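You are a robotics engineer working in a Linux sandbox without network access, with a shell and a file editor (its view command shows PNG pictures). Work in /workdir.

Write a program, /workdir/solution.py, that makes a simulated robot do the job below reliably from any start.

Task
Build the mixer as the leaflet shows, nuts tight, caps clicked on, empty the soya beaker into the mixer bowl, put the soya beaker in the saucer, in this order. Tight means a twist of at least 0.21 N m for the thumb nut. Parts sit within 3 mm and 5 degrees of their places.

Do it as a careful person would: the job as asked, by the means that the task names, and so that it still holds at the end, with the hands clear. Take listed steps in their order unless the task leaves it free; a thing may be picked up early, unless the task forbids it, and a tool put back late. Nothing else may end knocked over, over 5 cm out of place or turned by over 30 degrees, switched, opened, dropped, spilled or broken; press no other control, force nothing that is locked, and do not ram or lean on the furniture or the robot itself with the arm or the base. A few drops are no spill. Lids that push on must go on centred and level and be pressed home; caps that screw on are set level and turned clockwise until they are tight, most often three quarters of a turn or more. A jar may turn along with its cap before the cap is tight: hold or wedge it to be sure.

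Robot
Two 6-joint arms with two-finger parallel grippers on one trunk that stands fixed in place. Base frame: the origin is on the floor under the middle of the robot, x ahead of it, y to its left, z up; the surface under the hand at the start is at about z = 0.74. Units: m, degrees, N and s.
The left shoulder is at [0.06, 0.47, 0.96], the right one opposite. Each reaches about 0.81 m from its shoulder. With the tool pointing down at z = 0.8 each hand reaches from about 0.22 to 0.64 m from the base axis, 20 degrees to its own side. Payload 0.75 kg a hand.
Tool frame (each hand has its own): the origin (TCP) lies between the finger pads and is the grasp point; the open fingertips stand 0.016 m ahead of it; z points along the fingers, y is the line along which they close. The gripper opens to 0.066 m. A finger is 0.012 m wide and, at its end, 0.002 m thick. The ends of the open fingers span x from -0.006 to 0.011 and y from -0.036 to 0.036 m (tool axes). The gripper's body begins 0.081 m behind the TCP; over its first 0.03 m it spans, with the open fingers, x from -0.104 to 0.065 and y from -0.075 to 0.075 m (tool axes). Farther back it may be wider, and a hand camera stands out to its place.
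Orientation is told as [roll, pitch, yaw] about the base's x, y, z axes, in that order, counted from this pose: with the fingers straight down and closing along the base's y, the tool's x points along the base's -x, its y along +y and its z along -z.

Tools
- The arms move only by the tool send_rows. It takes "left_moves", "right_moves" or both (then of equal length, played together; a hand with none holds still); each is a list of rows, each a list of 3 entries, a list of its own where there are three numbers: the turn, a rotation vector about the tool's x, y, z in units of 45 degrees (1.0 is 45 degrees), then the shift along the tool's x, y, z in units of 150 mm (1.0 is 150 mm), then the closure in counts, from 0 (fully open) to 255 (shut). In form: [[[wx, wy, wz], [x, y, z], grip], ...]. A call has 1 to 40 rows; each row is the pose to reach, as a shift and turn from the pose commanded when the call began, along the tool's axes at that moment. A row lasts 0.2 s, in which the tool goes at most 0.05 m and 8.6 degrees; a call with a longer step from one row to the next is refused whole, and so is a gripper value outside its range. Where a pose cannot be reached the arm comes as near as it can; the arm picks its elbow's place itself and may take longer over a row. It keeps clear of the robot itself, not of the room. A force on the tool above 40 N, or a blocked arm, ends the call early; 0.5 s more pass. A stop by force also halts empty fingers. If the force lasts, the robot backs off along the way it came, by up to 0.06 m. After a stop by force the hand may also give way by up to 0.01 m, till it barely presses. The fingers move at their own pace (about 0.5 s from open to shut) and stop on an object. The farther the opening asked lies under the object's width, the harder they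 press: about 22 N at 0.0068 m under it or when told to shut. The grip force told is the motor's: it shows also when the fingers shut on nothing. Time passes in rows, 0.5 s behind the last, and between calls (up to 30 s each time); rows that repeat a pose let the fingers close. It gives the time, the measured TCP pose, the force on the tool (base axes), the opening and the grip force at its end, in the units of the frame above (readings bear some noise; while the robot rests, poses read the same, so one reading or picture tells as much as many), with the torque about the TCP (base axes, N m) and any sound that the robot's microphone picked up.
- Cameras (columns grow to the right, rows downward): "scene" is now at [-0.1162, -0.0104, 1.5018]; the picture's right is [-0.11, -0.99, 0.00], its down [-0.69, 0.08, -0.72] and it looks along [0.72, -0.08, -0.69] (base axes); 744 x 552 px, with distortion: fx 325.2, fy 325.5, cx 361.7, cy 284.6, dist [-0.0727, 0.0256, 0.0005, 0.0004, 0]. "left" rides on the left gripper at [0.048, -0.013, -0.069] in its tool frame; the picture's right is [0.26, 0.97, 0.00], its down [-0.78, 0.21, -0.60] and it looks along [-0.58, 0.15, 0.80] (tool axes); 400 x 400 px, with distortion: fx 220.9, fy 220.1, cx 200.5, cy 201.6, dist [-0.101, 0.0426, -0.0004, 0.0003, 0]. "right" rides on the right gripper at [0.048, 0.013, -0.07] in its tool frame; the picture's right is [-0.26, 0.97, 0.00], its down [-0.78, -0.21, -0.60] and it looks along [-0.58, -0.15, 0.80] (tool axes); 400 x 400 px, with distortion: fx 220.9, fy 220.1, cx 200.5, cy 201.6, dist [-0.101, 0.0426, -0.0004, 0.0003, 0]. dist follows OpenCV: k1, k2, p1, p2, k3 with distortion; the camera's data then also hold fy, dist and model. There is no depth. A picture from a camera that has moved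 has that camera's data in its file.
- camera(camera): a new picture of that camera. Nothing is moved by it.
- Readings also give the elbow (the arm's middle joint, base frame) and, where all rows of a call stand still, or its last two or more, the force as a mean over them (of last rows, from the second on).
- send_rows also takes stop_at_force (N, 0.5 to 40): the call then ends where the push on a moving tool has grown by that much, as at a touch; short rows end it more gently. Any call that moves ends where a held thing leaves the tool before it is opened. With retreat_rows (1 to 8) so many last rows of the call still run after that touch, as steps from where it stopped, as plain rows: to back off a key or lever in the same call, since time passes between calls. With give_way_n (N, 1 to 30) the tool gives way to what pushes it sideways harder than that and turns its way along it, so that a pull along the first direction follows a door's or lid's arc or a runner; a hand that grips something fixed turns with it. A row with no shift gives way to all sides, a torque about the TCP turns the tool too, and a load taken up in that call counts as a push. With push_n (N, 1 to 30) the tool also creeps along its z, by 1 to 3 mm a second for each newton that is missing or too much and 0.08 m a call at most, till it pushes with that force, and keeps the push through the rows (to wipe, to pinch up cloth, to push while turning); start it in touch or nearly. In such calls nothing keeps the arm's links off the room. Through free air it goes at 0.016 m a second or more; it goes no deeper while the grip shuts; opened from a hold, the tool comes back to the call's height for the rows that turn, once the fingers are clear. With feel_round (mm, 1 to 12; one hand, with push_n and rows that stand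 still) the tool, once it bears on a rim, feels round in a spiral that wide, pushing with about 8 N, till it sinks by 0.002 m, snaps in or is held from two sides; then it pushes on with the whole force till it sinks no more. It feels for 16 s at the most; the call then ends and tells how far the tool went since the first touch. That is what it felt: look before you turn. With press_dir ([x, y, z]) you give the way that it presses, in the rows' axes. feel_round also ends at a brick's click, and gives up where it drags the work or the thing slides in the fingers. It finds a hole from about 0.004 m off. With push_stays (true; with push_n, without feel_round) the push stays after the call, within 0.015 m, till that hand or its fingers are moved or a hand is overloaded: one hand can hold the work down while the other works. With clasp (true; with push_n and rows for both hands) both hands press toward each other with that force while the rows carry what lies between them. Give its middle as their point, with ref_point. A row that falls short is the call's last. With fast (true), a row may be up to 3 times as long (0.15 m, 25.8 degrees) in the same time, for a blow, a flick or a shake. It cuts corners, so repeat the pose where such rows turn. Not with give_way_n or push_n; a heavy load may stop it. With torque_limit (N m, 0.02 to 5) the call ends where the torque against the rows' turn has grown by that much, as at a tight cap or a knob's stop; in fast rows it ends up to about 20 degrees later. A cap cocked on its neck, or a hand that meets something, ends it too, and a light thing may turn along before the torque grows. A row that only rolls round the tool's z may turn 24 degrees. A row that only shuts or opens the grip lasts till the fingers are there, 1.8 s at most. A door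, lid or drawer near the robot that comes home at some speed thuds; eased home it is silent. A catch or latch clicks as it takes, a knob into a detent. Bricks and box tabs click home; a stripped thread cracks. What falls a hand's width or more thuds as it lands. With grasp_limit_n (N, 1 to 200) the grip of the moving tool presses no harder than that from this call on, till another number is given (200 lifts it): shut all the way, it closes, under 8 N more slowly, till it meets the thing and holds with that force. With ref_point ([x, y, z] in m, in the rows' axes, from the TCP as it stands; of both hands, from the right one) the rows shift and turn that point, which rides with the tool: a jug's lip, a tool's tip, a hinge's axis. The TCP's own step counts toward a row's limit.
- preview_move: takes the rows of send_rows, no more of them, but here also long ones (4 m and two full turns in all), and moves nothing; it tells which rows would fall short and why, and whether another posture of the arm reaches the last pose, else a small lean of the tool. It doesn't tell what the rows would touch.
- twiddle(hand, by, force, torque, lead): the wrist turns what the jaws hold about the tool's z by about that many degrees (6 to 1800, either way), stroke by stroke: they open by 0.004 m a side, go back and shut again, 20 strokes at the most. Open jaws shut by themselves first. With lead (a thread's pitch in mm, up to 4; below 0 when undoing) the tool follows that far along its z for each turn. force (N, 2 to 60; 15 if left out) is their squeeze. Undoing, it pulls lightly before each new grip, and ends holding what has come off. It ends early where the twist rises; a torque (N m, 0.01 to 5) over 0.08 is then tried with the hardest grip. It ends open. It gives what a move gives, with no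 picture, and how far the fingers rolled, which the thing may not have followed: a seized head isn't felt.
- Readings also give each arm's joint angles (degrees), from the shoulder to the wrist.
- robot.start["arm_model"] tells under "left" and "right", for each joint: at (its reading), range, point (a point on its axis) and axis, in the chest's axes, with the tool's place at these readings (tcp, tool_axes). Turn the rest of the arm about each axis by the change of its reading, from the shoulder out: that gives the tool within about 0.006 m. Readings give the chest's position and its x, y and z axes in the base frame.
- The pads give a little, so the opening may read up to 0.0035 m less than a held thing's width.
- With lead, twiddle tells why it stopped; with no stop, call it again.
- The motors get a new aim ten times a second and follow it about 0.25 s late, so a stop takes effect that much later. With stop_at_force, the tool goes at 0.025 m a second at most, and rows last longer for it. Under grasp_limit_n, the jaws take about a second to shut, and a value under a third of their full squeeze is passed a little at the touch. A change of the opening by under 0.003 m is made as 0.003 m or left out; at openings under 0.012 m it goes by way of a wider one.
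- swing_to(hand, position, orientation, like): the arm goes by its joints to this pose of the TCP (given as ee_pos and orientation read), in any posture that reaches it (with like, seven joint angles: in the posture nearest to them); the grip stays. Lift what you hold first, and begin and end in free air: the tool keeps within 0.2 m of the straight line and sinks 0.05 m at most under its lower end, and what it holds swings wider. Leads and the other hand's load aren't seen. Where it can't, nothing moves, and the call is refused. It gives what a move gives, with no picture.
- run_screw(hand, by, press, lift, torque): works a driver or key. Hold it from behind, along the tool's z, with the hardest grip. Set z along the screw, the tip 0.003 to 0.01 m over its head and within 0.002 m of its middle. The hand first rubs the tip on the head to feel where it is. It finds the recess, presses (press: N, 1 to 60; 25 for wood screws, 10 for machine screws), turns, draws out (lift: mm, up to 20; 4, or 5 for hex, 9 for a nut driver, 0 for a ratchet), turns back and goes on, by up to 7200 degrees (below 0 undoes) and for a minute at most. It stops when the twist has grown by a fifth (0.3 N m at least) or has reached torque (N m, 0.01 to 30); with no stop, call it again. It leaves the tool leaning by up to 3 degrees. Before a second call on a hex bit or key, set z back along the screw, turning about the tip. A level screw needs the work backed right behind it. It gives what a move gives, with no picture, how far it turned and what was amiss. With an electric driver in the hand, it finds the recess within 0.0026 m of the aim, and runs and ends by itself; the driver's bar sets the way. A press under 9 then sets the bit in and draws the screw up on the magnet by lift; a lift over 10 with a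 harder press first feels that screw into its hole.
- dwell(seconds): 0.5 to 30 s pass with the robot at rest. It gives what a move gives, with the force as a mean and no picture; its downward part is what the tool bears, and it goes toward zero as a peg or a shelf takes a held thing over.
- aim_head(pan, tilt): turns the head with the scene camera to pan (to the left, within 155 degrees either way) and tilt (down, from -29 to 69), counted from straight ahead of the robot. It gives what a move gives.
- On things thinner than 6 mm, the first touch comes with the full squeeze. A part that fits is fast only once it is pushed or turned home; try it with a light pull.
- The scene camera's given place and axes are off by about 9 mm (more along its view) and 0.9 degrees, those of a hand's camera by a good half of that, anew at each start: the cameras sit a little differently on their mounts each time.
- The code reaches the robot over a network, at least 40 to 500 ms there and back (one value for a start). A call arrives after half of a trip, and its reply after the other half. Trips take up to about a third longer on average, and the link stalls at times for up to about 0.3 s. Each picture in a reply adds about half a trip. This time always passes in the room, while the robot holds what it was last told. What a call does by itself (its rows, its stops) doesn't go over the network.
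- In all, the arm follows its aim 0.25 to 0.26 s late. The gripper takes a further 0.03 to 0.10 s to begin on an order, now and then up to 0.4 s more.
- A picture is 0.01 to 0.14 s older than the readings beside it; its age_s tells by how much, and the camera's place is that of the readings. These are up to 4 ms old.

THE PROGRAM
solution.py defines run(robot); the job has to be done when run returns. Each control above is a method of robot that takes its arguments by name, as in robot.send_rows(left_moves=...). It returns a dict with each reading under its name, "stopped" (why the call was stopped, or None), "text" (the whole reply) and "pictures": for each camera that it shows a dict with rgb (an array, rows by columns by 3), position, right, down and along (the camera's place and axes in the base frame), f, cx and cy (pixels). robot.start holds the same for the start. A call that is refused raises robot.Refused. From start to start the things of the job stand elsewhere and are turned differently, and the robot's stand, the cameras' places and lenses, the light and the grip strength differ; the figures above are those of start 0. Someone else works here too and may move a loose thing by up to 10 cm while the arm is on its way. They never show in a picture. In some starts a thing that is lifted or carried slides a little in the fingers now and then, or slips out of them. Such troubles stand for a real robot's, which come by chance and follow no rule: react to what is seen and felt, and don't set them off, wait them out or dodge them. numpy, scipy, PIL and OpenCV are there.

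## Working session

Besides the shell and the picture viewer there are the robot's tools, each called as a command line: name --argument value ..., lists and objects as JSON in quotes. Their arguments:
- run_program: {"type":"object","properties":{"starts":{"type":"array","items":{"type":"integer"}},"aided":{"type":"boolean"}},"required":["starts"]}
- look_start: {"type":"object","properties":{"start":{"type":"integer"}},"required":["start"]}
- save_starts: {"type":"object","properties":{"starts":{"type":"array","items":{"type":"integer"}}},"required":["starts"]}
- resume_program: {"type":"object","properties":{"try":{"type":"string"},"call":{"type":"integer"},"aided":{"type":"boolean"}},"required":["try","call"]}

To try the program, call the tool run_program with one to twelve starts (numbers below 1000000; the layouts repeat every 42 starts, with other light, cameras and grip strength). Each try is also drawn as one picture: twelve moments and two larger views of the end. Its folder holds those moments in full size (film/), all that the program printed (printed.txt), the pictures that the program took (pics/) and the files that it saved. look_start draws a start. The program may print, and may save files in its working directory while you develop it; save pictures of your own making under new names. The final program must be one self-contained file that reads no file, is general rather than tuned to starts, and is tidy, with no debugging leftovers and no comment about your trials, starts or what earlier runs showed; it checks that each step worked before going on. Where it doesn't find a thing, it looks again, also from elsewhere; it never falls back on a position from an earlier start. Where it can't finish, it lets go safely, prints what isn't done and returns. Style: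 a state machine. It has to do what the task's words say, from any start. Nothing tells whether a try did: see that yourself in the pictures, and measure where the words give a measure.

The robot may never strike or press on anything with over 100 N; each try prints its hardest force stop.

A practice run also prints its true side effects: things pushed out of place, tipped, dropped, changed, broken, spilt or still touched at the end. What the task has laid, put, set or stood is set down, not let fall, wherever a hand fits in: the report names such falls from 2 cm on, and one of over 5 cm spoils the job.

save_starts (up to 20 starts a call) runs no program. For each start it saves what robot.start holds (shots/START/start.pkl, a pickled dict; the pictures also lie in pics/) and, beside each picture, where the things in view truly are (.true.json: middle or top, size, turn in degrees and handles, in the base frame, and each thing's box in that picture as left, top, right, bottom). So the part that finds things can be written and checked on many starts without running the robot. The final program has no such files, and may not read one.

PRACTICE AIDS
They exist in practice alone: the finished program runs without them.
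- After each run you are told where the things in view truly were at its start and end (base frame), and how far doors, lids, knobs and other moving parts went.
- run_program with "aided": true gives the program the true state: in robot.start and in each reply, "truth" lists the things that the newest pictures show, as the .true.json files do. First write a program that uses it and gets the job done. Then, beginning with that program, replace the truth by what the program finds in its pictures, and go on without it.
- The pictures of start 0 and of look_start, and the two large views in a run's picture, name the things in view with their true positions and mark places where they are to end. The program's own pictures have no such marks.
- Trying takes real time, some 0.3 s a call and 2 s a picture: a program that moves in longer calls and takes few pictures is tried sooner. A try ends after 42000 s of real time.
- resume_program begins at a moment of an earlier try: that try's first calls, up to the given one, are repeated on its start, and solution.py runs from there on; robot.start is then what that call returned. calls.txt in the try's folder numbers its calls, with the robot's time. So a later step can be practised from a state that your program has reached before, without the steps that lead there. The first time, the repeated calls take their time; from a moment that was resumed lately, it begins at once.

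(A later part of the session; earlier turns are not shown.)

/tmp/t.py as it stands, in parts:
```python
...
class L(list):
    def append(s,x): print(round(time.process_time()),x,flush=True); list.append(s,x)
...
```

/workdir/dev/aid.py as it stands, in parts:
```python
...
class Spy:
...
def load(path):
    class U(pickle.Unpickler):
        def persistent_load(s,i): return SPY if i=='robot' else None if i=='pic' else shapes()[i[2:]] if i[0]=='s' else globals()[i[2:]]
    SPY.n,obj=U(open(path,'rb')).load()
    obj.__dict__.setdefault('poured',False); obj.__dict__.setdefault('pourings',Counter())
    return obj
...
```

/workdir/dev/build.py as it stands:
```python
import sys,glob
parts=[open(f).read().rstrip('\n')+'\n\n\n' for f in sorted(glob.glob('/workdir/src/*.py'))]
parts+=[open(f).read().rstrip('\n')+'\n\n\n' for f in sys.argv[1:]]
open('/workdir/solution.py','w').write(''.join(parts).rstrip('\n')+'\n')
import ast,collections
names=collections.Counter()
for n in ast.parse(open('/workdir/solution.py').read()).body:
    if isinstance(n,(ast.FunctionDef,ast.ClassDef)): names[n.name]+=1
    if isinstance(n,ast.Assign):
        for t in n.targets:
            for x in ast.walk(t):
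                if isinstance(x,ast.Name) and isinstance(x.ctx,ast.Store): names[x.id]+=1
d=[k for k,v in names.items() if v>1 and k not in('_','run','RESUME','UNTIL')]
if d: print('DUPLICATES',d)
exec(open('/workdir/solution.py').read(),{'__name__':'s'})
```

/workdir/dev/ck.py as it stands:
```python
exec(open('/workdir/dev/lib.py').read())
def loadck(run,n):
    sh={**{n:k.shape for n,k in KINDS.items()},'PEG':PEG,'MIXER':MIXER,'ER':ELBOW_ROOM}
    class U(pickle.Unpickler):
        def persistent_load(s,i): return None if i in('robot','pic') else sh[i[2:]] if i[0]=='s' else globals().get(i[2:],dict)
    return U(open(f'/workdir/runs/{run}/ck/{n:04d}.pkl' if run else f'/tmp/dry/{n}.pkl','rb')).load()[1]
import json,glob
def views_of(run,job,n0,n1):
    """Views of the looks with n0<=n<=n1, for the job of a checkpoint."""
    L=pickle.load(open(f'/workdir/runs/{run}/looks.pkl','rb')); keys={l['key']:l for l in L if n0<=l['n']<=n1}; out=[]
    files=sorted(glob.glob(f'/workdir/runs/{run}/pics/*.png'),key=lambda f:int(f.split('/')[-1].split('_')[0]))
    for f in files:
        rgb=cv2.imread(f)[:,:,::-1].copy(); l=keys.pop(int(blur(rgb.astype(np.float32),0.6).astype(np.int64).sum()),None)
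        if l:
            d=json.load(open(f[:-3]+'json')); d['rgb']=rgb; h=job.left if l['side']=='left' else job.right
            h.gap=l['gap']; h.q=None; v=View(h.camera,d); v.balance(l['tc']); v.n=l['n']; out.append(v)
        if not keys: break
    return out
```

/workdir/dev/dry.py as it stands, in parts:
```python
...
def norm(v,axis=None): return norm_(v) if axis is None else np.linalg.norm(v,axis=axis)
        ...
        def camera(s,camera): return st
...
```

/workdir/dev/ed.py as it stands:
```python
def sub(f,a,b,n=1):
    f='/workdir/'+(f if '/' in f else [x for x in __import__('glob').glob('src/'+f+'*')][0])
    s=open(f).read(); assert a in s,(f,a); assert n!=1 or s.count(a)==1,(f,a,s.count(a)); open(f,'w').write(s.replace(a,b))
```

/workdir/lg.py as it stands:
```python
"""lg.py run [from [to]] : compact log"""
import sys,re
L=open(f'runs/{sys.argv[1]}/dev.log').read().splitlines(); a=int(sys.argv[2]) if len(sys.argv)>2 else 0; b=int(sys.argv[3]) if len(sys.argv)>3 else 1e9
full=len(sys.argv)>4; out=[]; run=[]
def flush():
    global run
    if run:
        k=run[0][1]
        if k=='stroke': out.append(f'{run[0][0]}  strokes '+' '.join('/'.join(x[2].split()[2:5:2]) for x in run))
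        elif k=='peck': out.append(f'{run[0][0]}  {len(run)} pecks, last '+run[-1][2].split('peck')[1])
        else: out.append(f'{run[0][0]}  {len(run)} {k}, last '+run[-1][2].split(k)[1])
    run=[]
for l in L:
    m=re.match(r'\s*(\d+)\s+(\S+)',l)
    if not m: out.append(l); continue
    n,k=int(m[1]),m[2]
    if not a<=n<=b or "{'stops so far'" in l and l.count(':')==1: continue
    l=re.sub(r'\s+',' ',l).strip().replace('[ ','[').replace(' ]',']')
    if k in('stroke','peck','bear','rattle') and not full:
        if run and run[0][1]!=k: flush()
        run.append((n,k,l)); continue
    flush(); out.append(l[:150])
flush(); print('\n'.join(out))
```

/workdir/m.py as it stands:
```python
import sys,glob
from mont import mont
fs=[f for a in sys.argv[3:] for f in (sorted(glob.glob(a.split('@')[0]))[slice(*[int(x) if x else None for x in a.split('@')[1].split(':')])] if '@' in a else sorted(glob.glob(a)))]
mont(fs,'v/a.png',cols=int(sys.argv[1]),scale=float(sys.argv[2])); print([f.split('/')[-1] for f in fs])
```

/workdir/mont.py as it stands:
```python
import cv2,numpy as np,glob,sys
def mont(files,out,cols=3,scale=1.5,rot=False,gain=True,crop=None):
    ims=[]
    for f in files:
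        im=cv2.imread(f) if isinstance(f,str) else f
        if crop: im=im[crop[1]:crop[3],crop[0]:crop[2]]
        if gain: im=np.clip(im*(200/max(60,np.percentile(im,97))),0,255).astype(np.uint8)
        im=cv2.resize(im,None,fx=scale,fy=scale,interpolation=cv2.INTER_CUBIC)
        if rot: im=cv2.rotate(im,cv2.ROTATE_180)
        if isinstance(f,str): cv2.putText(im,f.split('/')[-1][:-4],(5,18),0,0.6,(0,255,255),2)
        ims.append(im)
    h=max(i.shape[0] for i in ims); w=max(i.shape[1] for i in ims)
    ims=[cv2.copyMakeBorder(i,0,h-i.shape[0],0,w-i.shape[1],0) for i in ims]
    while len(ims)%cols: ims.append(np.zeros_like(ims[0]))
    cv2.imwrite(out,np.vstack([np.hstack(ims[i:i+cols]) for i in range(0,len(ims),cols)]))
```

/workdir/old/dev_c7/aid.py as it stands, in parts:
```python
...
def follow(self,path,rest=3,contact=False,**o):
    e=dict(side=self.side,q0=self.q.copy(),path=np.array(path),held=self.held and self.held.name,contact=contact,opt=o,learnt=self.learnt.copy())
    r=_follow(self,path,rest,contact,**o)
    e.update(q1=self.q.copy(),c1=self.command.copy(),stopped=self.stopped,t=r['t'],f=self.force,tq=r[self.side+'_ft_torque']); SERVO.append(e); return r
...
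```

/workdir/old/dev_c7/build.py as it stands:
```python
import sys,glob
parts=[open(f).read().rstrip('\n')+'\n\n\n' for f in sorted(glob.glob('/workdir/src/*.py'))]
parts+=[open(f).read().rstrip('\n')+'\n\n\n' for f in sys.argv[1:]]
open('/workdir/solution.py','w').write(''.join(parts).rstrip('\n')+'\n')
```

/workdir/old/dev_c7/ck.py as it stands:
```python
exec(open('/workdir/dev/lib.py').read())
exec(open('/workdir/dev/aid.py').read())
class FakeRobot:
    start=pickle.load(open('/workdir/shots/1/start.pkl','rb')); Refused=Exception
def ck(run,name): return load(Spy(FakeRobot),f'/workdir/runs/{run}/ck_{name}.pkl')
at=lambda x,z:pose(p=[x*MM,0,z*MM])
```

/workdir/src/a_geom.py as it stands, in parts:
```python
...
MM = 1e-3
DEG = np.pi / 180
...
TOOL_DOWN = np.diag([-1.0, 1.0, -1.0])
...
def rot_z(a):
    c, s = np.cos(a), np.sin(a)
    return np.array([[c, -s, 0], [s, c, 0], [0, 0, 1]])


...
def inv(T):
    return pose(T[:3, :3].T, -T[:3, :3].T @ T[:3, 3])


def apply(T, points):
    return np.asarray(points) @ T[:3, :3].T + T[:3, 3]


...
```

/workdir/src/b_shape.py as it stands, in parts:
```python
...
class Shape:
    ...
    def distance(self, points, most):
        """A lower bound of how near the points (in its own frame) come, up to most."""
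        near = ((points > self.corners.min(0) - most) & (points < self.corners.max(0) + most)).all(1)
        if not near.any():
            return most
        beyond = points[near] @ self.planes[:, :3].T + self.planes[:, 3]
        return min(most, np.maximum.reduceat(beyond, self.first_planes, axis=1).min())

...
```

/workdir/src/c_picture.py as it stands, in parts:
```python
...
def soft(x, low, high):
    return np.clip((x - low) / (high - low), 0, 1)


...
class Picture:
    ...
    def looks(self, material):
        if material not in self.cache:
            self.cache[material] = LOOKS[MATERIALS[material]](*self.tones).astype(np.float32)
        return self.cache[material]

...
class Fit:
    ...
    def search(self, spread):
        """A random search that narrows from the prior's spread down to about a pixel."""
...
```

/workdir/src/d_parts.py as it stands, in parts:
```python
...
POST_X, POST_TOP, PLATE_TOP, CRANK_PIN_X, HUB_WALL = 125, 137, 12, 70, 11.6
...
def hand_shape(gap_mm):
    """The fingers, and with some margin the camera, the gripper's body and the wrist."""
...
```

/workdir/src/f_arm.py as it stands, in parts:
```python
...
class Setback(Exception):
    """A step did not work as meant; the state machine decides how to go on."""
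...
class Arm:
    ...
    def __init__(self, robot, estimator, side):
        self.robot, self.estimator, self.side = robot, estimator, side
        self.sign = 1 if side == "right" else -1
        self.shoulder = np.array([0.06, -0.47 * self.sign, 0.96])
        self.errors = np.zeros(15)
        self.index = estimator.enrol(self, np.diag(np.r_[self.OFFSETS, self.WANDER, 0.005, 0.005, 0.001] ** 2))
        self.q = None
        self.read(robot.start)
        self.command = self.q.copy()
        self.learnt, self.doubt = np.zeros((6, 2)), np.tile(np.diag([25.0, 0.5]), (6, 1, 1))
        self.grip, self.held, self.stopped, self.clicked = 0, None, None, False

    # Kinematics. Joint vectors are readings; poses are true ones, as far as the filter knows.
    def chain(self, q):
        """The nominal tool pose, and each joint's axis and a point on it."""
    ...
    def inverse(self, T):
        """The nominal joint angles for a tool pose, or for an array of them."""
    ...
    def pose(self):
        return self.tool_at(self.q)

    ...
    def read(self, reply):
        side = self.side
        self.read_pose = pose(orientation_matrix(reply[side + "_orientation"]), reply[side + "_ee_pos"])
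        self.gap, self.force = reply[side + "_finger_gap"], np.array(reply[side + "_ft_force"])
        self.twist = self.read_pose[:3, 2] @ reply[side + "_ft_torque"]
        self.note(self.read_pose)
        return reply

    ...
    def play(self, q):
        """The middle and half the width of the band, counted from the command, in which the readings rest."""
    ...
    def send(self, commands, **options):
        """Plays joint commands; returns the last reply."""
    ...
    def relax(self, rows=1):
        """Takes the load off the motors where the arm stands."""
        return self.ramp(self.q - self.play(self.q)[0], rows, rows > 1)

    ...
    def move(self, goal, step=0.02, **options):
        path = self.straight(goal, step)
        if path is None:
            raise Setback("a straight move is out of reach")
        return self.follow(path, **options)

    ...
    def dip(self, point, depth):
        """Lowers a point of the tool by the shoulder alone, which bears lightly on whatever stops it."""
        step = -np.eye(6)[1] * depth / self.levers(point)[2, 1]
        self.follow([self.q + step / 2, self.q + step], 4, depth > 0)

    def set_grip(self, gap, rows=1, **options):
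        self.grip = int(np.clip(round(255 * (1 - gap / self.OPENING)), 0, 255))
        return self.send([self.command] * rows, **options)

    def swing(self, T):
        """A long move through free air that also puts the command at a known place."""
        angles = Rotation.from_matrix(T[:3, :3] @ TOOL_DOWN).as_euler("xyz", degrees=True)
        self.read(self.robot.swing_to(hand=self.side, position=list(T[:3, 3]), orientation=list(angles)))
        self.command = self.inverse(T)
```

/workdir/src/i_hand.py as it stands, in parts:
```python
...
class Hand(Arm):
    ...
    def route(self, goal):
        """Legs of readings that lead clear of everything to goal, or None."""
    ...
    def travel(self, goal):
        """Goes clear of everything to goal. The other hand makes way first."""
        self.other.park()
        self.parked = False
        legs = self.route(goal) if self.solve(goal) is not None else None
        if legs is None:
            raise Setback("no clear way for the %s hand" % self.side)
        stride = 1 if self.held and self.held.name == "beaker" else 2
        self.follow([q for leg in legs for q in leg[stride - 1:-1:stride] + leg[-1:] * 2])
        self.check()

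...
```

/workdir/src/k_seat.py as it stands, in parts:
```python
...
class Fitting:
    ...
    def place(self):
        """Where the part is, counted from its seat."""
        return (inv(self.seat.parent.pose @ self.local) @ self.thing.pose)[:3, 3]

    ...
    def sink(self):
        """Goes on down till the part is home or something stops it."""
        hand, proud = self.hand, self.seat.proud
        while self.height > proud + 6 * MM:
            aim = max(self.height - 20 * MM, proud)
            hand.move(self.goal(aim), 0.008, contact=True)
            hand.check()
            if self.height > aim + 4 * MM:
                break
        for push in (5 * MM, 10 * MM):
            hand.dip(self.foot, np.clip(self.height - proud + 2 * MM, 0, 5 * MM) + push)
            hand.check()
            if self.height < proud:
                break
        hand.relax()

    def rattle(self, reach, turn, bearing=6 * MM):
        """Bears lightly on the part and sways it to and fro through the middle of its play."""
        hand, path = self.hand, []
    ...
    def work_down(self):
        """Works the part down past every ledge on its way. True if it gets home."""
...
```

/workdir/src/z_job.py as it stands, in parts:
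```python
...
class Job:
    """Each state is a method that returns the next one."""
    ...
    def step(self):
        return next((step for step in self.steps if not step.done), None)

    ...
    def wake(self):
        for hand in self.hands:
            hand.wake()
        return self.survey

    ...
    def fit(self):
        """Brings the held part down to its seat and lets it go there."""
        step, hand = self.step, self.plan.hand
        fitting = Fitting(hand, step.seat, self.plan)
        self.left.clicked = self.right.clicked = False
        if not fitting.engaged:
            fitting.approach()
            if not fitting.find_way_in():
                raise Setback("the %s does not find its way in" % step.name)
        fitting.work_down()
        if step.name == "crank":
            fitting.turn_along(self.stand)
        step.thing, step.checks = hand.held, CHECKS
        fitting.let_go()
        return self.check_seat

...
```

```bash
cd /workdir && python - <<'E'
import re,glob,collections
import numpy as np
D=collections.defaultdict(list)
for f in sorted(glob.glob('runs/079_start*/dev.log')+glob.glob('runs/08[134]_start*/dev.log')):
    L=open(f).read().split('\n')
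    for a,b in zip(L,L[1:]):
        m=re.search(r'let go at \[(.*?)\] seen (\w+)',a); k=re.search(r'fit the (.*?)\)',b)
        if m and k: v=np.array(m[1].split(),float); D[k[1]].append((round(float(np.hypot(*v[:2])),1),float(v[2])))
for k,v in D.items(): print(k,len(v),'lat',sorted(x[0] for x in v)[-9:],'h',sorted(x[1] for x in v)[-8:])
E
python lg.py 084_start188 815 1000 full | grep -v look | cut -c1-120 | head -36; python lg.py 084_start188 318 410 full | grep -v look | cut -c1-160 | head -50
```

```text
bowl 28 lat [2.6, 2.7, 3.0, 3.1, 3.5, 4.1, 5.1, 5.1, 5.4] h [0.8, 1.2, 1.5, 1.6, 1.6, 1.7, 1.9, 1.9]
paddle 24 lat [3.8, 3.9, 4.1, 4.1, 4.3, 5.2, 5.8, 5.9, 9.4] h [1.8, 1.8, 1.9, 1.9, 2.0, 2.0, 2.0, 2.0]
sleeve 48 lat [2.5, 2.6, 2.6, 2.8, 2.9, 3.3, 3.4, 3.5, 3.5] h [1.2, 1.2, 1.3, 1.3, 1.3, 1.4, 1.7, 1.9]
bridge 30 lat [2.7, 3.1, 4.0, 7.3, 7.4, 7.7, 7.7, 8.7, 9.9] h [0.3, 0.4, 0.6, 0.6, 0.8, 0.9, 0.9, 1.7]
bush 25 lat [2.1, 2.1, 2.1, 2.1, 2.2, 2.4, 2.5, 2.6, 2.7] h [1.3, 1.3, 1.7, 2.0, 2.0, 4.3, 11.4, 11.7]
nut 49 lat [2.1, 2.2, 2.3, 2.4, 2.5, 2.7, 2.8, 3.1, 3.5] h [8.1, 8.1, 8.3, 8.4, 8.7, 8.9, 9.3, 9.4]
crank 24 lat [1.3, 1.4, 1.5, 1.6, 1.7, 1.8, 2.1, 2.2, 2.4] h [1.5, 1.8, 1.9, 2.0, 2.1, 3.0, 3.5, 3.9]
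crank cap 24 lat [3.5, 3.6, 3.6, 3.8, 3.8, 3.9, 5.1, 5.3, 5.6] h [4.2, 4.6, 4.8, 5.5, 5.8, 5.8, 6.6, 6.9]
shaft cap 24 lat [2.1, 2.2, 2.2, 2.3, 2.6, 2.7, 3.0, 3.6, 17.3] h [2.1, 2.5, 2.8, 2.9, 3.1, 3.5, 3.6, 7.4]
816 peck off [0. 0.] rim 18.0 yaw 0.0 at [-0.6 0.5 19.3]
823 peck off [0. 0.] rim 19.6 yaw 0.0 at [1.2 0.9 21.5]
829 peck off [1.4 0.] rim 20.4 yaw 0.0 at [2.2 -0.4 19.3]
836 peck off [-1.4 0.] rim 19.7 yaw 0.0 at [-1.1 -0.6 23.6]
842 peck off [0.7 1.2] rim 20.5 yaw 0.0 at [2.3 0.8 19.5]
849 peck off [-0.7 -1.2] rim 19.7 yaw 0.0 at [-1.9 -1.6 20.2]
855 peck off [-0.7 1.2] rim 19.9 yaw 0.0 at [-0.3 1.8 19.4]
862 peck off [0.7 -1.2] rim 19.9 yaw 0.0 at [-0.7 -1. 20.7]
868 peck off [0. 0.] rim 20.0 yaw 0.0 at [0. -0. 19.6]
875 peck off [2.2 1.2] rim 19.8 yaw 0.0 at [1.7 -0.9 20.4]
882 peck off [-2.4 0.6] rim 19.9 yaw 0.0 at [-2.2 0.7 18.]
889 peck off [1.3 -2.2] rim 19.7 yaw 0.0 at [0.2 -3.3 20.3]
895 peck off [0.6 2.4] rim 19.8 yaw 0.0 at [1.8 1.1 19.8]
903 peck off [-2.2 -1.2] rim 20.0 yaw 0.0 at [-1.8 -1.2 17.7]
910 peck off [2.4 -0.6] rim 19.6 yaw 0.0 at [0.5 -1.6 15.5]
917 peck off [-1.3 2.2] rim 19.5 yaw 0.0 at [-0.4 2.8 20.8]
923 peck off [-0.6 -2.4] rim 19.6 yaw 0.0 at [-2.5 -0.8 17.7]
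930 peck off [3.4 0.] rim 19.5 yaw 0.0 at [1.4 -3. 18.4]
936 peck off [-1.1 3.2] rim 19.3 yaw 0.0 at [1.5 3.4 19.4]
944 peck off [-2.8 -2.] rim 19.7 yaw 0.0 at [-5.8 -1. 17.9]
950 peck off [2.8 -2.] rim 19.5 yaw 0.0 at [2.8 -2.8 20.3]
957 peck off [1.1 3.2] rim 19.7 yaw 0.0 at [2.9 1.8 23.4]
964 peck off [-3.4 0.] rim 19.6 yaw 0.0 at [-2.6 1.4 17.7]
971 peck off [1.1 -3.2] rim 19.6 yaw 0.0 at [-0.9 -3.5 18.6]
977 peck off [2.8 2.] rim 19.4 yaw 0.0 at [3.4 -0.6 19.6]
984 peck off [-2.8 2.] rim 19.8 yaw 0.0 at [-0.6 4. 19.7]
991 peck off [-1.1 -3.2] rim 19.6 yaw 0.0 at [-3.3 -2.1 17.6]
993 SETBACK the nut does not find its way in fit
993 == recover (fit the nut) t 2238
323 gap 2.4 in hand [6.5 2.1 -1.3] turn [0.2 0.9 3.]
323 == fit (fit the bowl) t 788
330 !! row 4 (left hand): the force on the tool passed its limit at 40 N (the readings
331 peck off [0. 0.] rim 6.0 yaw -0.0 at [-1.7 -7.8 23.9]
332 !! row 3 (left hand): the force on the tool passed its limit at 40 N (the readings
334 !! row 6 (left hand): the force on the tool passed its limit at 40 N (the readings
335 peck off [0. 0.] rim 6.0 yaw -0.0 at [-4.6 1.4 5.3]
341 peck off [1.4 0.] rim 6.0 yaw -0.0 at [-4.5 -0.5 5.4]
348 peck off [-1.4 0.] rim 6.0 yaw -0.0 at [-3.2 1.1 6.]
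354 peck off [0.7 1.2] rim 6.0 yaw -0.0 at [-5.2 -0.4 8.7]
360 peck off [-0.7 -1.2] rim 6.0 yaw -0.0 at [-1. -2.1 7.]
367 peck off [-0.7 1.2] rim 6.0 yaw -0.0 at [-3. 0.8 1.8]
375 peck off [0.7 -1.2] rim 6.0 yaw -0.0 at [0.2 -3.1 2.8]
381 peck off [0. 0.] rim 6.0 yaw -0.0 at [0.1 0.9 5.3]
388 peck off [2.2 1.2] rim 6.0 yaw -0.0 at [-4. -1.1 6.]
391 peck off [-2.4 0.6] rim 6.0 yaw -0.0 at [-2.4 2.5 7.7]
398 peck off [1.3 -2.2] rim 6.0 yaw -0.0 at [5.4 -7.2 13.]
400 !! row 4 (left hand): the force on the tool passed its limit at 40 N (the readings
401 peck off [0.6 2.4] rim 6.0 yaw -0.0 at [0.3 -9.2 15.5]
407 peck off [-2.2 -1.2] rim 6.0 yaw -0.0 at [-2.1 0.2 1.4]
```

```bash
cd /workdir && cat > t63.py <<'E'
exec(open('/workdir/dev/ck.py').read())
for r in sorted(glob.glob('runs/08[134]_start*')):
    r=r[5:]; log=open(f'runs/{r}/dev.log').read().split('\n')
    ns=[int(l.split()[0]) for l in log if '== fit (fit the bowl' in l]; ne=[int(l.split()[0]) for l in log if '== check_seat (fit the bowl' in l]
    L=pickle.load(open(f'runs/{r}/looks.pkl','rb')); l=[l for l in L if ns[0]+3<l['n']<ne[0]][-1]
    n=max(int(f[:4]) for f in os.listdir(f'runs/{r}/ck') if int(f[:4])<ns[0]); j=loadck(r,n); h=j.left if l['side']=='left' else j.right
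    pk=sum('peck' in x and ns[0]<int(x.split()[0])<ne[-1] for x in log if x.strip())
    print(r,l['side'],np.round(l['q']/DEG).tolist(),'fits',len(ns),'pecks',pk,'mid',np.round(h.learnt[:,0]/DEG,1).tolist(),'stops',sum('!!' in x and l['side'] in x and int(x.split()[0])<ns[0] for x in log),[x.split()[5] for x in log if 'pick bowl' in x])
E
python t63.py
```

```text
081_start171 left [-56.0, 48.0, 61.0, -1.0, 57.0, -64.0] fits 1 pecks 2 mid [-0.2, -0.0, -0.1, 0.2, 0.0, -0.1] stops 0 ['0.1']
081_start174 left [-52.0, 60.0, 44.0, -12.0, 37.0, -3.0] fits 1 pecks 1 mid [0.0, 0.2, -0.1, -0.0, 0.0, 0.1] stops 0 ['3.5']
081_start176 left [-51.0, 55.0, 48.0, -11.0, 66.0, -44.0] fits 1 pecks 1 mid [0.1, 0.6, -0.8, 0.1, 0.3, -0.3] stops 0 ['0.1', '0.1']
081_start177 left [-52.0, 67.0, 26.0, -1.0, 63.0, -34.0] fits 1 pecks 4 mid [0.8, -1.2, 0.2, -1.1, 0.0, 0.4] stops 2 ['2.5']
081_start179 left [-53.0, 59.0, 38.0, -10.0, 70.0, 117.0] fits 3 pecks 3 mid [0.1, -0.1, -0.2, -0.0, 0.3, 0.1] stops 1 ['0.4']
081_start180 left [-57.0, 56.0, 46.0, -6.0, 62.0, 121.0] fits 1 pecks 1 mid [0.1, 0.1, -0.1, -0.1, -0.0, 0.0] stops 0 ['0.5']
083_start174 left [-69.0, 61.0, 41.0, 14.0, 41.0, 7.0] fits 1 pecks 1 mid [-0.0, 0.2, -0.2, 0.0, 0.1, -0.2] stops 0 ['4.0']
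083_start181 left [-56.0, 51.0, 53.0, -8.0, 60.0, 111.0] fits 1 pecks 1 mid [0.3, 0.0, -0.2, -0.2, 0.0, 0.4] stops 0 ['0.2']
083_start182 left [-53.0, 54.0, 49.0, -5.0, 62.0, -41.0] fits 1 pecks 8 mid [-0.1, 0.0, -0.1, 0.2, 0.1, 0.0] stops 0 ['0.2']
083_start183 left [-51.0, 47.0, 65.0, -16.0, 58.0, -48.0] fits 1 pecks 7 mid [-0.0, -1.2, -0.0, -0.8, -0.3, -0.4] stops 1 ['0.1']
083_start185 left [-55.0, 49.0, 59.0, -5.0, 58.0, 117.0] fits 1 pecks 1 mid [-0.0, 0.2, -0.2, 0.0, -0.0, -0.1] stops 0 ['0.2']
083_start186 left [-68.0, 61.0, 41.0, 9.0, 39.0, 16.0] fits 1 pecks 1 mid [0.0, -0.1, -0.2, 0.0, 0.2, 0.1] stops 0 ['3.6']
084_start188 left [-61.0, 57.0, 42.0, 6.0, 64.0, -113.0] fits 1 pecks 14 mid [0.0, -0.2, -0.1, -0.1, 0.1, -0.1] stops 1 ['0.9']
084_start190 left [-58.0, 56.0, 47.0, -1.0, 66.0, 111.0] fits 3 pecks 8 mid [0.8, -1.8, 1.2, -1.1, -0.9, 0.9] stops 1 ['0.3']
084_start191 left [-54.0, 48.0, 61.0, -4.0, 58.0, 116.0] fits 1 pecks 1 mid [0.2, -1.5, 0.3, 0.1, -0.1, -0.1] stops 1 ['0.2']
084_start192 left [-50.0, 62.0, 32.0, -13.0, 71.0, 124.0] fits 1 pecks 2 mid [0.8, -1.5, 0.8, -1.1, -0.9, 0.5] stops 1 ['0.6']
084_start193 left [-51.0, 51.0, 57.0, -15.0, 59.0, -55.0] fits 1 pecks 3 mid [-0.2, -0.0, -0.1, 0.2, 0.2, -0.1] stops 1 ['0.1']
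084_start196 left [-55.0, 52.0, 52.0, -8.0, 63.0, 113.0] fits 1 pecks 1 mid [-0.1, -0.3, 0.2, -0.0, 0.1, -0.3] stops 0 ['0.2']
```

```bash
cd /workdir && S=1 python tr.py 084_start188 320 425 "bowl:stand" | cut -c1-200; ls runs/084_start188/look | awk -F. '$1>=323 && $1<=345' | tr '\n' ' '; sed -n '324,336p' runs/084_start188/calls.txt | cut -c1-200; grep -A3 -B3 "^  330" runs/084_start188/dev.log | cut -c1-200; cat runs/084_start188/printed.txt | head
```

```text
323 | bowl* [99.7 428.4 1.5] tilt[0.6 0.9] yaw-3 T[104.0 429.0 -1.0] t1 y94 B
325 | bowl* [0.4 -2.1 10.4] tilt[-0.7 -0.3] yaw33 T[2.0 -1.0 2.0] t2 y129 SB
327 | bowl* [0.5 -7.1 5.2] tilt[-0.9 0.8] yaw32 T[1.0 -7.0 0.0] t1 y128 SB
333 | bowl* [2.2 -6.7 3.8] tilt[-1.1 1.1] yaw33 T[3.0 -7.0 0.0] t2 y129 SB
343 | bowl* [-3.4 -2.7 -13.5] tilt[-0.3 -1.1] yaw33 T[-3.0 -2.0 -16.0] t2 y129 SB
356 | bowl* [-4.3 -4.8 -10.6] tilt[-0.5 -0.9] yaw32 T[-5.0 -4.0 -12.0] t2 y128 SB
369 | bowl* [-3.1 -1.5 -14.6] tilt[-1.2 0.8] yaw34 T[-3.0 -1.0 -16.0] t2 y130 SB
383 | bowl* [-3.1 -1.5 -13.4] tilt[0.6 0.0] yaw33 T[-3.0 -1.0 -15.0] t2 y129 SB
393 | bowl* [-3.5 -0.9 -10.1] tilt[0.2 -0.5] yaw33 T[-3.0 -1.0 -12.0] t2 y129 SB
403 | bowl* [4.7 -7.8 -3.4] tilt[-1.3 1.5] yaw32 T[5.0 -8.0 -4.0] t2 y128 SB
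412 | bowl [0.3 -0.8 -20.3] tilt[0.0 0.5] yaw-55 T[1.0 -2.0 -18.0] t0 y129 SB
415 | bowl [0.0 -1.0 -21.4] tilt[0.1 0.2] yaw-55 T[1.0 -2.0 -18.0] t0 y129 SBS
416 | bowl [-0.1 -1.2 -21.6] tilt[0.1 0.1] yaw-55 T[1.0 -2.0 -18.0] t0 y129 SPBSB
419 | bowl [-0.0 -1.2 -20.9] tilt[0.1 0.1] yaw-55 T[1.0 -2.0 -18.0] t0 y129 SBP
421 | bowl [-0.0 -1.2 -20.9] tilt[0.2 0.1] yaw-55 T[1.0 -2.0 -18.0] t0 y129 BSP
0323.jpg 0325.jpg 0327.jpg 0333.jpg 0343.jpg 324 795.1 s send_rows
325 795.4 s camera
326 797.7 s send_rows
327 798.1 s camera
328 800.4 s send_rows
329 802.4 s send_rows
330 804.0 s send_rows
331 806.4 s send_rows
332 807.8 s send_rows
333 808.1 s camera
334 811.0 s send_rows
335 813.6 s send_rows
336 816.0 s send_rows
  311   pick bowl left cost 0.9 lean 0 w 2 [545.9 295.2 776.2] -> [ 439.4 -131.9  754. ]
  323    gap 2.4 in hand [ 6.5  2.1 -1.3] turn [0.2 0.9 3. ]
  323 == fit (fit the bowl) t 788
  330    !! row 4 (left hand): the force on the tool passed its limit at 40 N (the readings
  331    peck off [0. 0.] rim 6.0 yaw -0.0 at [-1.7 -7.8 23.9]
  332    !! row 3 (left hand): the force on the tool passed its limit at 40 N (the readings
  334    !! row 6 (left hand): the force on the tool passed its limit at 40 N (the readings
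The job is done.
```

```bash
cd /workdir && python m.py 3 0.6 runs/084_start188/look/0325.jpg runs/084_start188/look/0327.jpg runs/084_start188/look/0343.jpg; grep -n "def hand_shape" -A32 src/*.py | cut -d- -f3- | cut -c1-170
```

```text
['0325.jpg', '0327.jpg', '0343.jpg']
src/d_parts.py:28:def hand_shape(gap_mm):
    """The fingers, and with some margin the camera, the gripper's body and the wrist."""
    shape = add_fingers(Shape(8.0), gap_mm)
    shape.box((30, 72), (-40, 40), (-110, -60), None)
    shape.box((-108, 70), (-80, 80), (-135, -76), None)
    shape.box((-55, 55), (-55, 55), (-240, -130), None)
    return shape.finish()


def stand_shape():
    shape = Shape(1.5).box((-145, 145), (-75, 75), (2.2, 12.5), "green", bevel=2.0)
    ring = [(62.7, 11.5), (62.7, 17.5), (58, 17.5), (53.5, 12.5), (0, 12.5)]
    shape.turned(ring, "green", creases=(1, 2, 3), solid=False)
    for x in (-POST_X, POST_X):
        shape.disc(3.9, PLATE_TOP, POST_TOP, "steel", chamfer=(1, 2), x=x)
    return shape.finish()


def bowl_shape():
    wall = [(0, 0), (55.5, 0), (69, 18), (77.7, 36), (83.2, 54), (88, 72.5), (0, 72.5)]
    shape = Shape(1.5).turned(wall, "steel", creases=(5,), hollow=True).hole(86.4, 72.5, "steel")
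    shape.turned([(66, 16), (58.5, 6), (0, 6)], "steel", creases=(1,), solid=False)
    return shape.turned([(3.6, 6), (3.6, 16), (2.6, 20), (0, 20)], "steel", solid=False).finish()


def paddle_shape():
    shape = Shape(0.8).disc(11, 0, 30.5, "white", chamfer=(1, 1))
    blade = np.array([(x, y, z) for y in (-1.45, 1.45) for x, z in ((5, 1), (49, 1), (57, 23.7), (5, 23.7))])
    for R in QUARTERS:
        shape.hull(blade @ R.T, "white")
    shape.disc(6, 30, 106, "steel", chamfer=(1, 1))
    shape.box((-4.1, 4.1), (-4.1, 4.1), (105.5, 122), "steel", creases=True)
    return shape.disc(3.3, 121.5, 133, "steel", chamfer=(1, 2)).finish()
```

View /workdir/v/a.png

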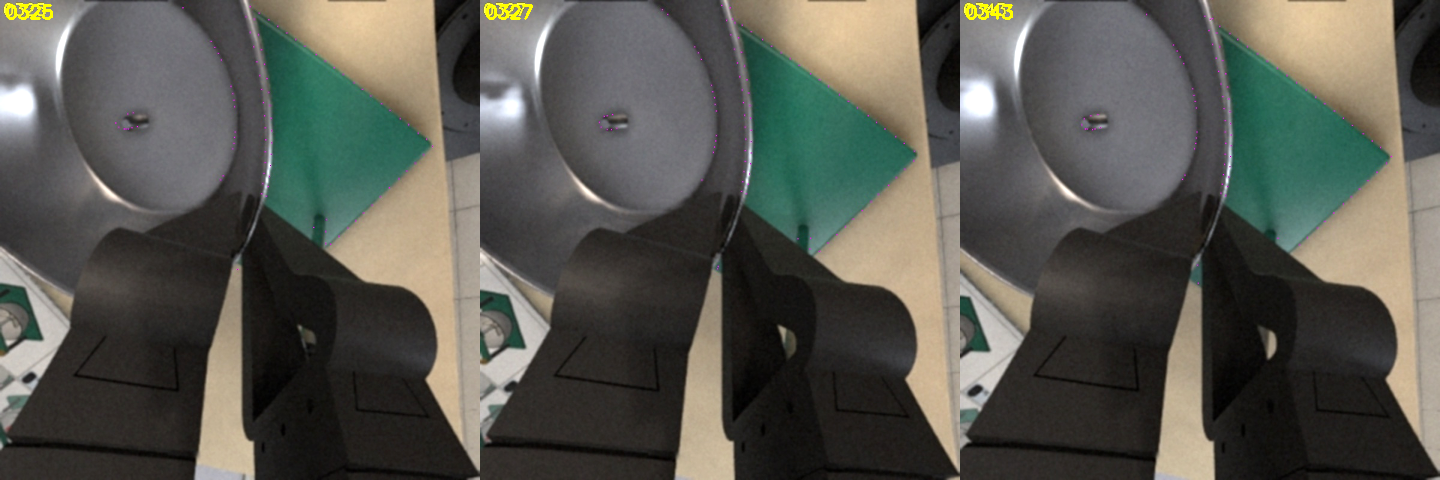

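```bash
cd /workdir && sed -n 1,27p src/d_parts.py; cat > t63.py <<'E'
exec(open('/workdir/dev/ck.py').read())
for r in sorted(glob.glob('runs/08[134]_start*')):
    r=r[5:]; log=open(f'runs/{r}/dev.log').read().split('\n')
    ns=[int(l.split()[0]) for l in log if '== fit (fit the bowl' in l]; ne=[int(l.split()[0]) for l in log if '== check_seat (fit the bowl' in l]
    L=pickle.load(open(f'runs/{r}/looks.pkl','rb'))
    n=max(int(f[:4]) for f in os.listdir(f'runs/{r}/ck') if int(f[:4])<ns[0]); j=loadck(r,n); h=j.left
    for l in [l for l in L if ns[0]+3<l['n']<ne[0]][(-1 if '188' not in r else 0):][:3]:
        T=l['cam']@inv(h.camera.local); S=[e for e in l['est'] if e[0]=='stand'][0][1]
        P=apply(inv(T)@S,np.array([[POST_X,0,POST_TOP],[-POST_X,0,POST_TOP]])*MM); p=min(P,key=norm)
        print(r,l['n'],'post top in tool',np.round(p*1e3),'dist %.1f'%(1e3*hand_shape(2).distance(p[None],0.1)))
E
python t63.py; grep -n "def plan_carry" -B48 -A50 src/j_carry.py
```

```text
# ---------------------------------------------------------------------------
# The shapes of the hand and of the things of the job (millimetres)
# ---------------------------------------------------------------------------

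POST_X, POST_TOP, PLATE_TOP, CRANK_PIN_X, HUB_WALL = 125, 137, 12, 70, 11.6
QUARTERS = [rot_z(k * np.pi / 2) for k in range(4)]


def add_fingers(shape, gap_mm):
    """Both fingers in the tool frame; only the edges near the tips are exact."""
    tip = [(9.0, 0, 16), (-0.9, 0, 16), (9.0, 1.7, 16), (-0.9, 1.7, 16)]
    waist = [(16.8, 4.9, -30), (-17.2, 4.5, -30), (18.1, 22.1, -30), (-13, 22.1, -30)]
    knuckle = [(x, y, z) for x, z in ((17.5, -34), (23, -39), (25, -47), (23, -56), (16, -66), (-8, -40))
               for y in (0.1 * (16 - z), 42)]
    root = [(x, y, z) for x, z in ((16, -28), (-16.5, -28), (-28, -56), (-28, -85), (16, -85))
            for y in (0.1 * (16 - z), 21)]
    for side in (1, -1):
        for points, material in ((tip + waist, "black"), (knuckle, None), (root, None)):
            shape.hull([(x, side * (y + gap_mm / 2), z) for x, y, z in points], material)
    return shape


def finger_shape(gap):
    return add_fingers(Shape(0.5), gap / MM).finish()


@functools.cache
081_start171 199 post top in tool [ 89.  -6. -61.] dist 16.7
081_start174 155 post top in tool [ 77. -63. -98.] dist 6.7
081_start176 184 post top in tool [100.  -6. -48.] dist 28.0
081_start177 232 post top in tool [ 85. -30. -79.] dist 12.7
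081_start179 197 post top in tool [-64. -14. -45.] dist 30.8
081_start180 138 post top in tool [-61. -13. -48.] dist 27.8
083_start174 156 post top in tool [ 82.  61. -90.] dist 12.1
083_start181 132 post top in tool [-71. -15. -42.] dist 34.0
083_start182 200 post top in tool [ 80.  -4. -66.] dist 7.9
083_start183 285 post top in tool [ 87.  -9. -54.] dist 14.7
083_start185 150 post top in tool [-58. -10. -51.] dist 24.8
083_start186 209 post top in tool [ 87.  62. -90.] dist 16.7
084_start188 327 post top in tool [-26.  31. -46.] dist 8.9
084_start188 333 post top in tool [-27.  31. -47.] dist 8.5
084_start188 343 post top in tool [-29.  23. -56.] dist 1.1
084_start190 279 post top in tool [-59.  -6. -58.] dist 17.8
084_start191 143 post top in tool [-60. -10. -54.] dist 21.8
084_start192 312 post top in tool [-70. -16. -48.] dist 28.2
084_start193 173 post top in tool [ 93.  -9. -56.] dist 21.5
084_start196 216 post top in tool [-67. -14. -47.] dist 29.0
2-# Carrying: choosing a grasp that suits both ends of the way, picking up, setting down
3-# ---------------------------------------------------------------------------
4-
5-Plan = namedtuple("Plan", "cost hand grasp opening back target")
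6-LIFT = 0.035
7-HOVER = 4 * MM
8-HOPELESS = 25.0
9-SAUCER_FLOOR = 4.5 * MM
10-
11-
12-def meets_table(T):
13-    """A quick test of tool poses: whether the gripper's body, its camera or a fingertip would be in the table."""
14-    corners = np.array([(-108, 80, -76), (-108, -80, -76), (72, 80, -76), (72, -80, -76), (72, 0, -60), (9, 0, 16)]) * MM
15-    return (T[..., 2, :3] @ corners.T).min(-1) + T[..., 2, 3] < TABLE_Z - 2 * MM
16-
17-
18-def carrying_costs(hand, ways, start, targets, rise, finesse, extra=None):
19-    """How awkward it is for the arm to go with each grasp (rows) from start to each target (columns).
20-    extra gives a further cost for the tool's poses at the targets."""
21-    at_start = start @ np.array([way.entry for way in ways])
22-    cost = (0.5 * hand.strain(at_start) + 0.1 * hand.strain(raised(at_start, LIFT)) + 0.3 * hand.view_cost(at_start) +
23-            [0.3 * (way.lean / 45) ** 2 + 0.5 * way.pinch.rough for way in ways])
24-    costs, good = np.full((len(ways), len(targets)), np.inf), np.flatnonzero(np.isfinite(cost) & ~meets_table(at_start))
25-    for some in np.array_split(good, len(good) * len(targets) // 50000 + 1):
26-        at_end = targets[None] @ np.array([way.held for way in ways])[some, None]
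27-        roll = hand.readings_for(at_end)[..., 5] - hand.readings_for(at_start[some])[:, None, 5]
28-        costs[some] = cost[some, None] + 0.05 * np.abs(roll) + finesse * (
29-            0.5 * hand.strain(at_end) + 0.5 * hand.strain(raised(at_end, rise)) + hand.view_cost(at_end) +
30-            2 * (1 + at_end[..., 2, 2])) + (extra(at_end) if extra else 0) + np.where(meets_table(at_end), np.inf, 0)
31-    return costs
32-
33-
34-def exit_room(hand, around, T, pinch, rise):
35-    """How near the hand comes to other things as it comes down to T, opens and draws back."""
36-    opening = min(pinch.width + 8 * MM, hand.OPENING)
37-    poses = [raised(T, height) for height in (0, rise / 2, rise)] + [backed(T, 0.025)]
38-    return min(hand.clearance(around, P, opening, False) for P in poses)
39-
40-
41-def carries_level(hand, A, B):
42-    """Whether the hand can get from A to B, high over the table, without tipping what it holds."""
43-    def top(T, height, pull):
44-        return pose(T[:3, :3], np.r_[T[:2, 3] + unit(hand.shoulder[:2] - T[:2, 3]) * pull, height])
45-
46-    return any(any(hand.level_ways(top(A, height, pull), top(B, height, pull)))
47-               for height in (0.98, 1.05) for pull in (0, 0.04))
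48-
49-
50:def plan_carry(hands, thing, start, targets, rise, extra=None, rough=False, foresee=False):
51-    """The best way to take the thing from start to one of the targets, coming down from rise above it."""
52-    world, targets, ways = thing.world, np.array(targets), list(grasps(thing.kind, start, rough))
53-    if not ways:
54-        return None
55-    costs = np.array([carrying_costs(hand, ways, start, targets, rise, 0.4 if rough else 1, extra) for hand in hands])
56-    costs += 1.5 * np.array([[thing.failures(start[:3, :3] @ way.entry[:3, :3])] for way in ways])
57-    apart = [thing] if thing.loose else [thing, world["paddle"]]  # its shaft leans with what hangs on it
58-    around, near_start = world.obstacles(thing), world.obstacles(*apart, foresee=foresee)
59-    everything = world.obstacles(*apart, foresee=foresee)
60-    everything.add(thing.shape, start)
61-    entries, exits, best = {}, {}, None
62-    for h, i, j in zip(*np.unravel_index(np.argsort(costs, None)[:np.isfinite(costs).sum()], costs.shape)):
63-        hand, way, cost = hands[h], ways[i], costs[h, i, j]
64-        if best and cost > best.cost or len(exits) > 500:
65-            break
66-        if (h, i) not in entries:
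67-            entries[h, i] = hand.access(start @ way.entry, way.pinch, near_start, everything)
68-        if entries[h, i]:
69-            end = raised(targets[j] @ way.held, 2 * MM * rough)
70-            key = h, way.pinch.width, np.round(end, 2).tobytes()
71-            if key not in exits:
72-                exits[key] = exit_room(hand, around, end, way.pinch, rise)
73-            opening, back, side = entries[h, i]
74-            cost += 4 * soft(side, 4.5 * MM, MM) + 0.3 * (soft(exits[key], 6 * MM, 0) + soft(opening - way.pinch.width, 0.02, 0))
75-            if exits[key] > 0.3 * MM and (not best or cost < best.cost) and (
76-                    not thing.kind.vessel or carries_level(hand, start @ way.held, end)):
77-                best = Plan(cost, hand, way, opening, back, targets[j])
78-    return best
79-
80-
81-def free_spots(thing, R, room_map, shoulder, most):
82-    """Poses, with their costs, in which the thing may be put aside, turned by R."""
83-    shape, xy = thing.shape, CELLS[::3, ::3].reshape(-1, 2)
84-    footprint = (shape.cloud[::max(1, len(shape.cloud) // 60)] - shape.centre) @ R[:2].T
85-    room = read_map(room_map, xy[:, None] + footprint).min(1)
86-    reach = np.linalg.norm(xy - shoulder[:2], axis=1)
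87-    costs = 0.5 * ((reach - 0.42) / 0.12) ** 2 + 2 * soft(room, 0.05, 0.012) ** 2 + soft(xy[:, 0], 0.32, 0.26)
88-    costs[(room < 0.012) | (xy[:, 0] < 0.27) | (reach > 0.72)] = np.inf
89-    for _ in range(most):
90-        k = costs.argmin()
91-        if np.isfinite(costs[k]):
92-            yield costs[k], resting_pose(shape, R, xy[k], TABLE_Z)
93-            costs[np.linalg.norm(xy - xy[k], axis=1) < 0.06] = np.inf
94-
95-
96-def ways_to_rest(thing):
97-    """Upright, and on its side as well unless it stands upright now; in every heading that matters.
98-    A thing that leans or stands on its head need only be tipped so far that it settles by itself."""
99-    kind, upright = thing.kind, thing.pose[2, 2]
100-    turns = [rot_z(yaw * DEG) for yaw in range(0, round(kind.period / DEG) or 1, 15)]
```

```bash
cd /workdir && python - <<'E'
exec(open('dev/ed.py').read())
sub('f_arm','''        self.grip, self.held, self.stopped, self.clicked = 0, None, None, False
''','''        self.grip, self.held, self.stopped, self.clicked, self.adrift = 0, None, None, False, False
''')
sub('f_arm','''        self.twist = self.read_pose[:3, 2] @ reply[side + "_ft_torque"]
''','''        self.twist, self.joints = self.read_pose[:3, 2] @ reply[side + "_ft_torque"], reply[side + "_joint angles"]
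''')
sub('f_arm','''                self.command = self.q.copy()
            if self.stopped or not steps:''','''                self.command, self.adrift = self.q.copy(), True
            if self.stopped or not steps:''')
sub('f_arm','''        """A long move through free air that also puts the command at a known place."""
        angles = Rotation.from_matrix(T[:3, :3] @ TOOL_DOWN).as_euler("xyz", degrees=True)
        self.read(self.robot.swing_to(hand=self.side, position=list(T[:3, 3]), orientation=list(angles)))
        self.command = self.inverse(T)
''','''        """A move through free air that also puts the command at a known place."""
        angles = Rotation.from_matrix(T[:3, :3] @ TOOL_DOWN).as_euler("xyz", degrees=True)
        self.read(self.robot.swing_to(hand=self.side, position=list(T[:3, 3]), orientation=list(angles),
                                      like=list(self.joints)))
        self.command, self.adrift = self.inverse(T), False

    def anchor(self):
        """A stop leaves the command somewhere near the readings; this makes it known again where the arm stands."""
        if self.adrift:
            with contextlib.suppress(self.robot.Refused):
                self.swing(self.chain(self.q - self.play(self.q)[0] + self.learnt[:, 0])[0])
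                self.learnt[:, 0], self.doubt[:, 0, 0] = 0, 25
''')
sub('i_hand','''        self.parked = False
        legs = self.route(goal)''','''        self.parked = False
        self.anchor()
        legs = self.route(goal)''')
sub('k_seat','''        hand.relax()
        hand.set_grip(self.OPENING, 2)
        nut.local''','''        hand.relax()
        hand.set_grip(self.OPENING, 2)
        hand.anchor()
        nut.local''')
sub('j_carry','''            if exits[key] > 0.3 * MM and (not best''','''            cost += 6 * soft(exits[key], 9 * MM, 0) * (thing.name == "bowl")  # its rim may lie askew in the fingers
            if exits[key] > 0.3 * MM and (not best''')
sub('z_job','''        fitting.work_down()
        if step.name == "crank":''','''        fitting.work_down()
        if norm(fitting.place[:2]) > 10 * MM:
            raise Setback("the %s went down beside its seat" % step.name)
        if step.name == "crank":''')
E
grep -n "def soft" -A4 src/*.py
cat > dev/x.py <<'E'
def run(robot):
    global SPY,LOGF,JOB
    SPY=Spy(robot); LOGF=open('dev.log','w'); os.makedirs('look',exist_ok=True)
    JOB=job=Job(SPY); job.wake(); h=job.right
    def P(s): print(s,'t %.1f'%SPY.t,np.round(h.pose[:3,3]*1e3,1),'mid',np.round(h.learnt[:,0]/DEG,2).tolist(),h.stopped and h.stopped[:40])
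    T=pose(rot_z(1.0)@TOOL_DOWN,[.42,-.10,.98])
    def wig():
        for k in range(4): h.dip(np.zeros(3),-.006); h.follow([h.q+np.radians([.3,.7,.6,.5,.5,.5])*(-1)**k]); h.move(T)
    h.move(T); wig(); P('start')
    for i in range(2):
        for k in range(3):
            h.send([h.command+np.radians([0,0,0,0,0,8])*(j+1) for j in range(5)]+[h.command+np.radians([3,-3,0,0,0,40])],stop_at_force=0.5); P(' stop'); h.move(T)
        wig(); P('drifted')
        h.anchor(); P('anchored'); h.read(robot.dwell(seconds=1)); P('later'); wig(); P('after')
E
python dev/build.py dev/aid.py dev/x.py
```

```text
src/c_picture.py:5:def soft(x, low, high):
src/c_picture.py-6-    return np.clip((x - low) / (high - low), 0, 1)
src/c_picture.py-7-
src/c_picture.py-8-
src/c_picture.py-9-# How much a pixel looks like a material, from its redness, yellowness and lightness
```

run_program --starts '[191]' --aided true

```text
start 191: the program ran to its end; ended at 178 s after 95 calls; force stops 0; side effects: none; picture: runs/085_start191/film.png
truly, at the start (base frame, m): mixer stand middle [0.522, -0.071, 0.808], turned -78.0 degrees; mixer bowl middle [0.538, 0.262, 0.776], turned 5.0 degrees; mixer paddle middle [0.618, -0.351, 0.807], turned -95.0 degrees; mixer bridge middle [0.322, -0.111, 0.745], turned -98.0 degrees; long sleeve middle [0.349, -0.376, 0.795], turned -84.0 degrees; long sleeve middle [0.355, -0.436, 0.795], turned -84.0 degrees; shaft bush middle [0.602, -0.476, 0.75], turned -43.0 degrees; mixer crank middle [0.581, -0.571, 0.757], turned 111.0 degrees; thumb nut middle [0.382, -0.526, 0.755], turned 139.0 degrees; thumb nut middle [0.525, -0.482, 0.747], turned -49.0 degrees; shaft cap middle [0.314, -0.445, 0.756], turned 10.0 degrees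; crank cap middle [0.44, -0.3, 0.751], turned -92.0 degrees; soya beaker middle [0.324, 0.127, 0.783], turned 22.0 degrees; saucer top [0.359, 0.269, 0.744], turned -100.0 degrees; saucer middle [0.359, 0.269, 0.746], turned -100.0 degrees; peg board middle [0.328, -0.453, 0.753], turned -84.0 degrees
truly, at the end (base frame, m): mixer stand middle [0.522, -0.071, 0.808], turned -78.0 degrees; mixer bowl middle [0.538, 0.262, 0.776], turned 5.0 degrees; mixer paddle middle [0.618, -0.351, 0.807], turned -95.0 degrees; mixer bridge middle [0.322, -0.111, 0.745], turned -98.0 degrees; long sleeve middle [0.349, -0.376, 0.795], turned -84.0 degrees; long sleeve middle [0.355, -0.436, 0.795], turned -84.0 degrees; shaft bush middle [0.602, -0.476, 0.75], turned -43.0 degrees; mixer crank middle [0.581, -0.571, 0.757], turned 111.0 degrees; thumb nut middle [0.382, -0.526, 0.755], turned 139.0 degrees; thumb nut middle [0.525, -0.482, 0.747], turned -49.0 degrees; shaft cap middle [0.314, -0.445, 0.756], turned 10.0 degrees; crank cap middle [0.44, -0.3, 0.751], turned -92.0 degrees; soya beaker middle [0.324, 0.127, 0.783], turned 22.0 degrees; saucer top [0.359, 0.269, 0.744], turned -100.0 degrees; saucer middle [0.359, 0.269, 0.746], turned -100.0 degrees; leaflet middle [0.787, -0.026, 0.873], turned -86.0 degrees
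start t 50.9 [ 418.  -100.8  975.6] mid [0.13, 0.14, -0.07, -0.02, 0.03, 0.07] None
 stop t 52.1 [ 418.  -100.8  975.7] mid [0.13, 0.14, -0.07, -0.02, 0.03, 0.07] stopped in row 2 (right hand): the force
 stop t 55.3 [ 420.5 -100.4  994.1] mid [0.08, -0.7, -0.46, 0.03, 0.12, -0.09] stopped in row 2 (right hand): the force
 stop t 58.2 [ 420.6 -100.4  982.7] mid [0.0, -0.82, -0.58, 0.06, 0.23, -0.38] stopped in row 1 (right hand): the force
drifted t 85.9 [ 419.4 -100.8  981.7] mid [0.05, -1.15, -0.3, -0.1, 0.13, -0.03] None
anchored t 86.9 [ 419.5 -100.7  981.8] mid [0.0, 0.0, 0.0, 0.0, 0.0, 0.0] None
later t 86.9 [ 419.5 -100.7  981.8] mid [0.0, 0.0, 0.0, 0.0, 0.0, 0.0] None
after t 114.1 [418.5 -99.1 981.9] mid [0.16, -0.08, 0.1, -0.03, -0.07, 0.37] None
 stop t 115.5 [418.5 -98.9 982.2] mid [0.16, -0.08, 0.1, -0.03, -0.07, 0.37] stopped in row 3 (right hand): the force
 stop t 118.7 [421.2 -99.2 988.1] mid [0.1, -0.35, -0.39, 0.08, 0.2, 0.05] stopped in row 2 (right hand): the force
 stop t 121.9 [ 420.5 -101.1  983.3] mid [0.05, -0.66, -0.18, -0.01, 0.08, -0.13] stopped in row 2 (right hand): the force
drifted t 149.4 [ 419.4 -101.1  981.7] mid [-0.04, -1.09, -0.39, 0.03, 0.15, -0.27] None
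anchored t 150.4 [ 419.4 -101.1  981.7] mid [0.0, 0.0, 0.0, 0.0, 0.0, 0.0] None
later t 150.4 [ 419.4 -101.1  981.9] mid [0.0, 0.0, 0.0, 0.0, 0.0, 0.0] None
after t 177.8 [ 421.5 -100.   982.1] mid [0.0, -0.17, 0.17, -0.07, -0.32, -0.16] None
```

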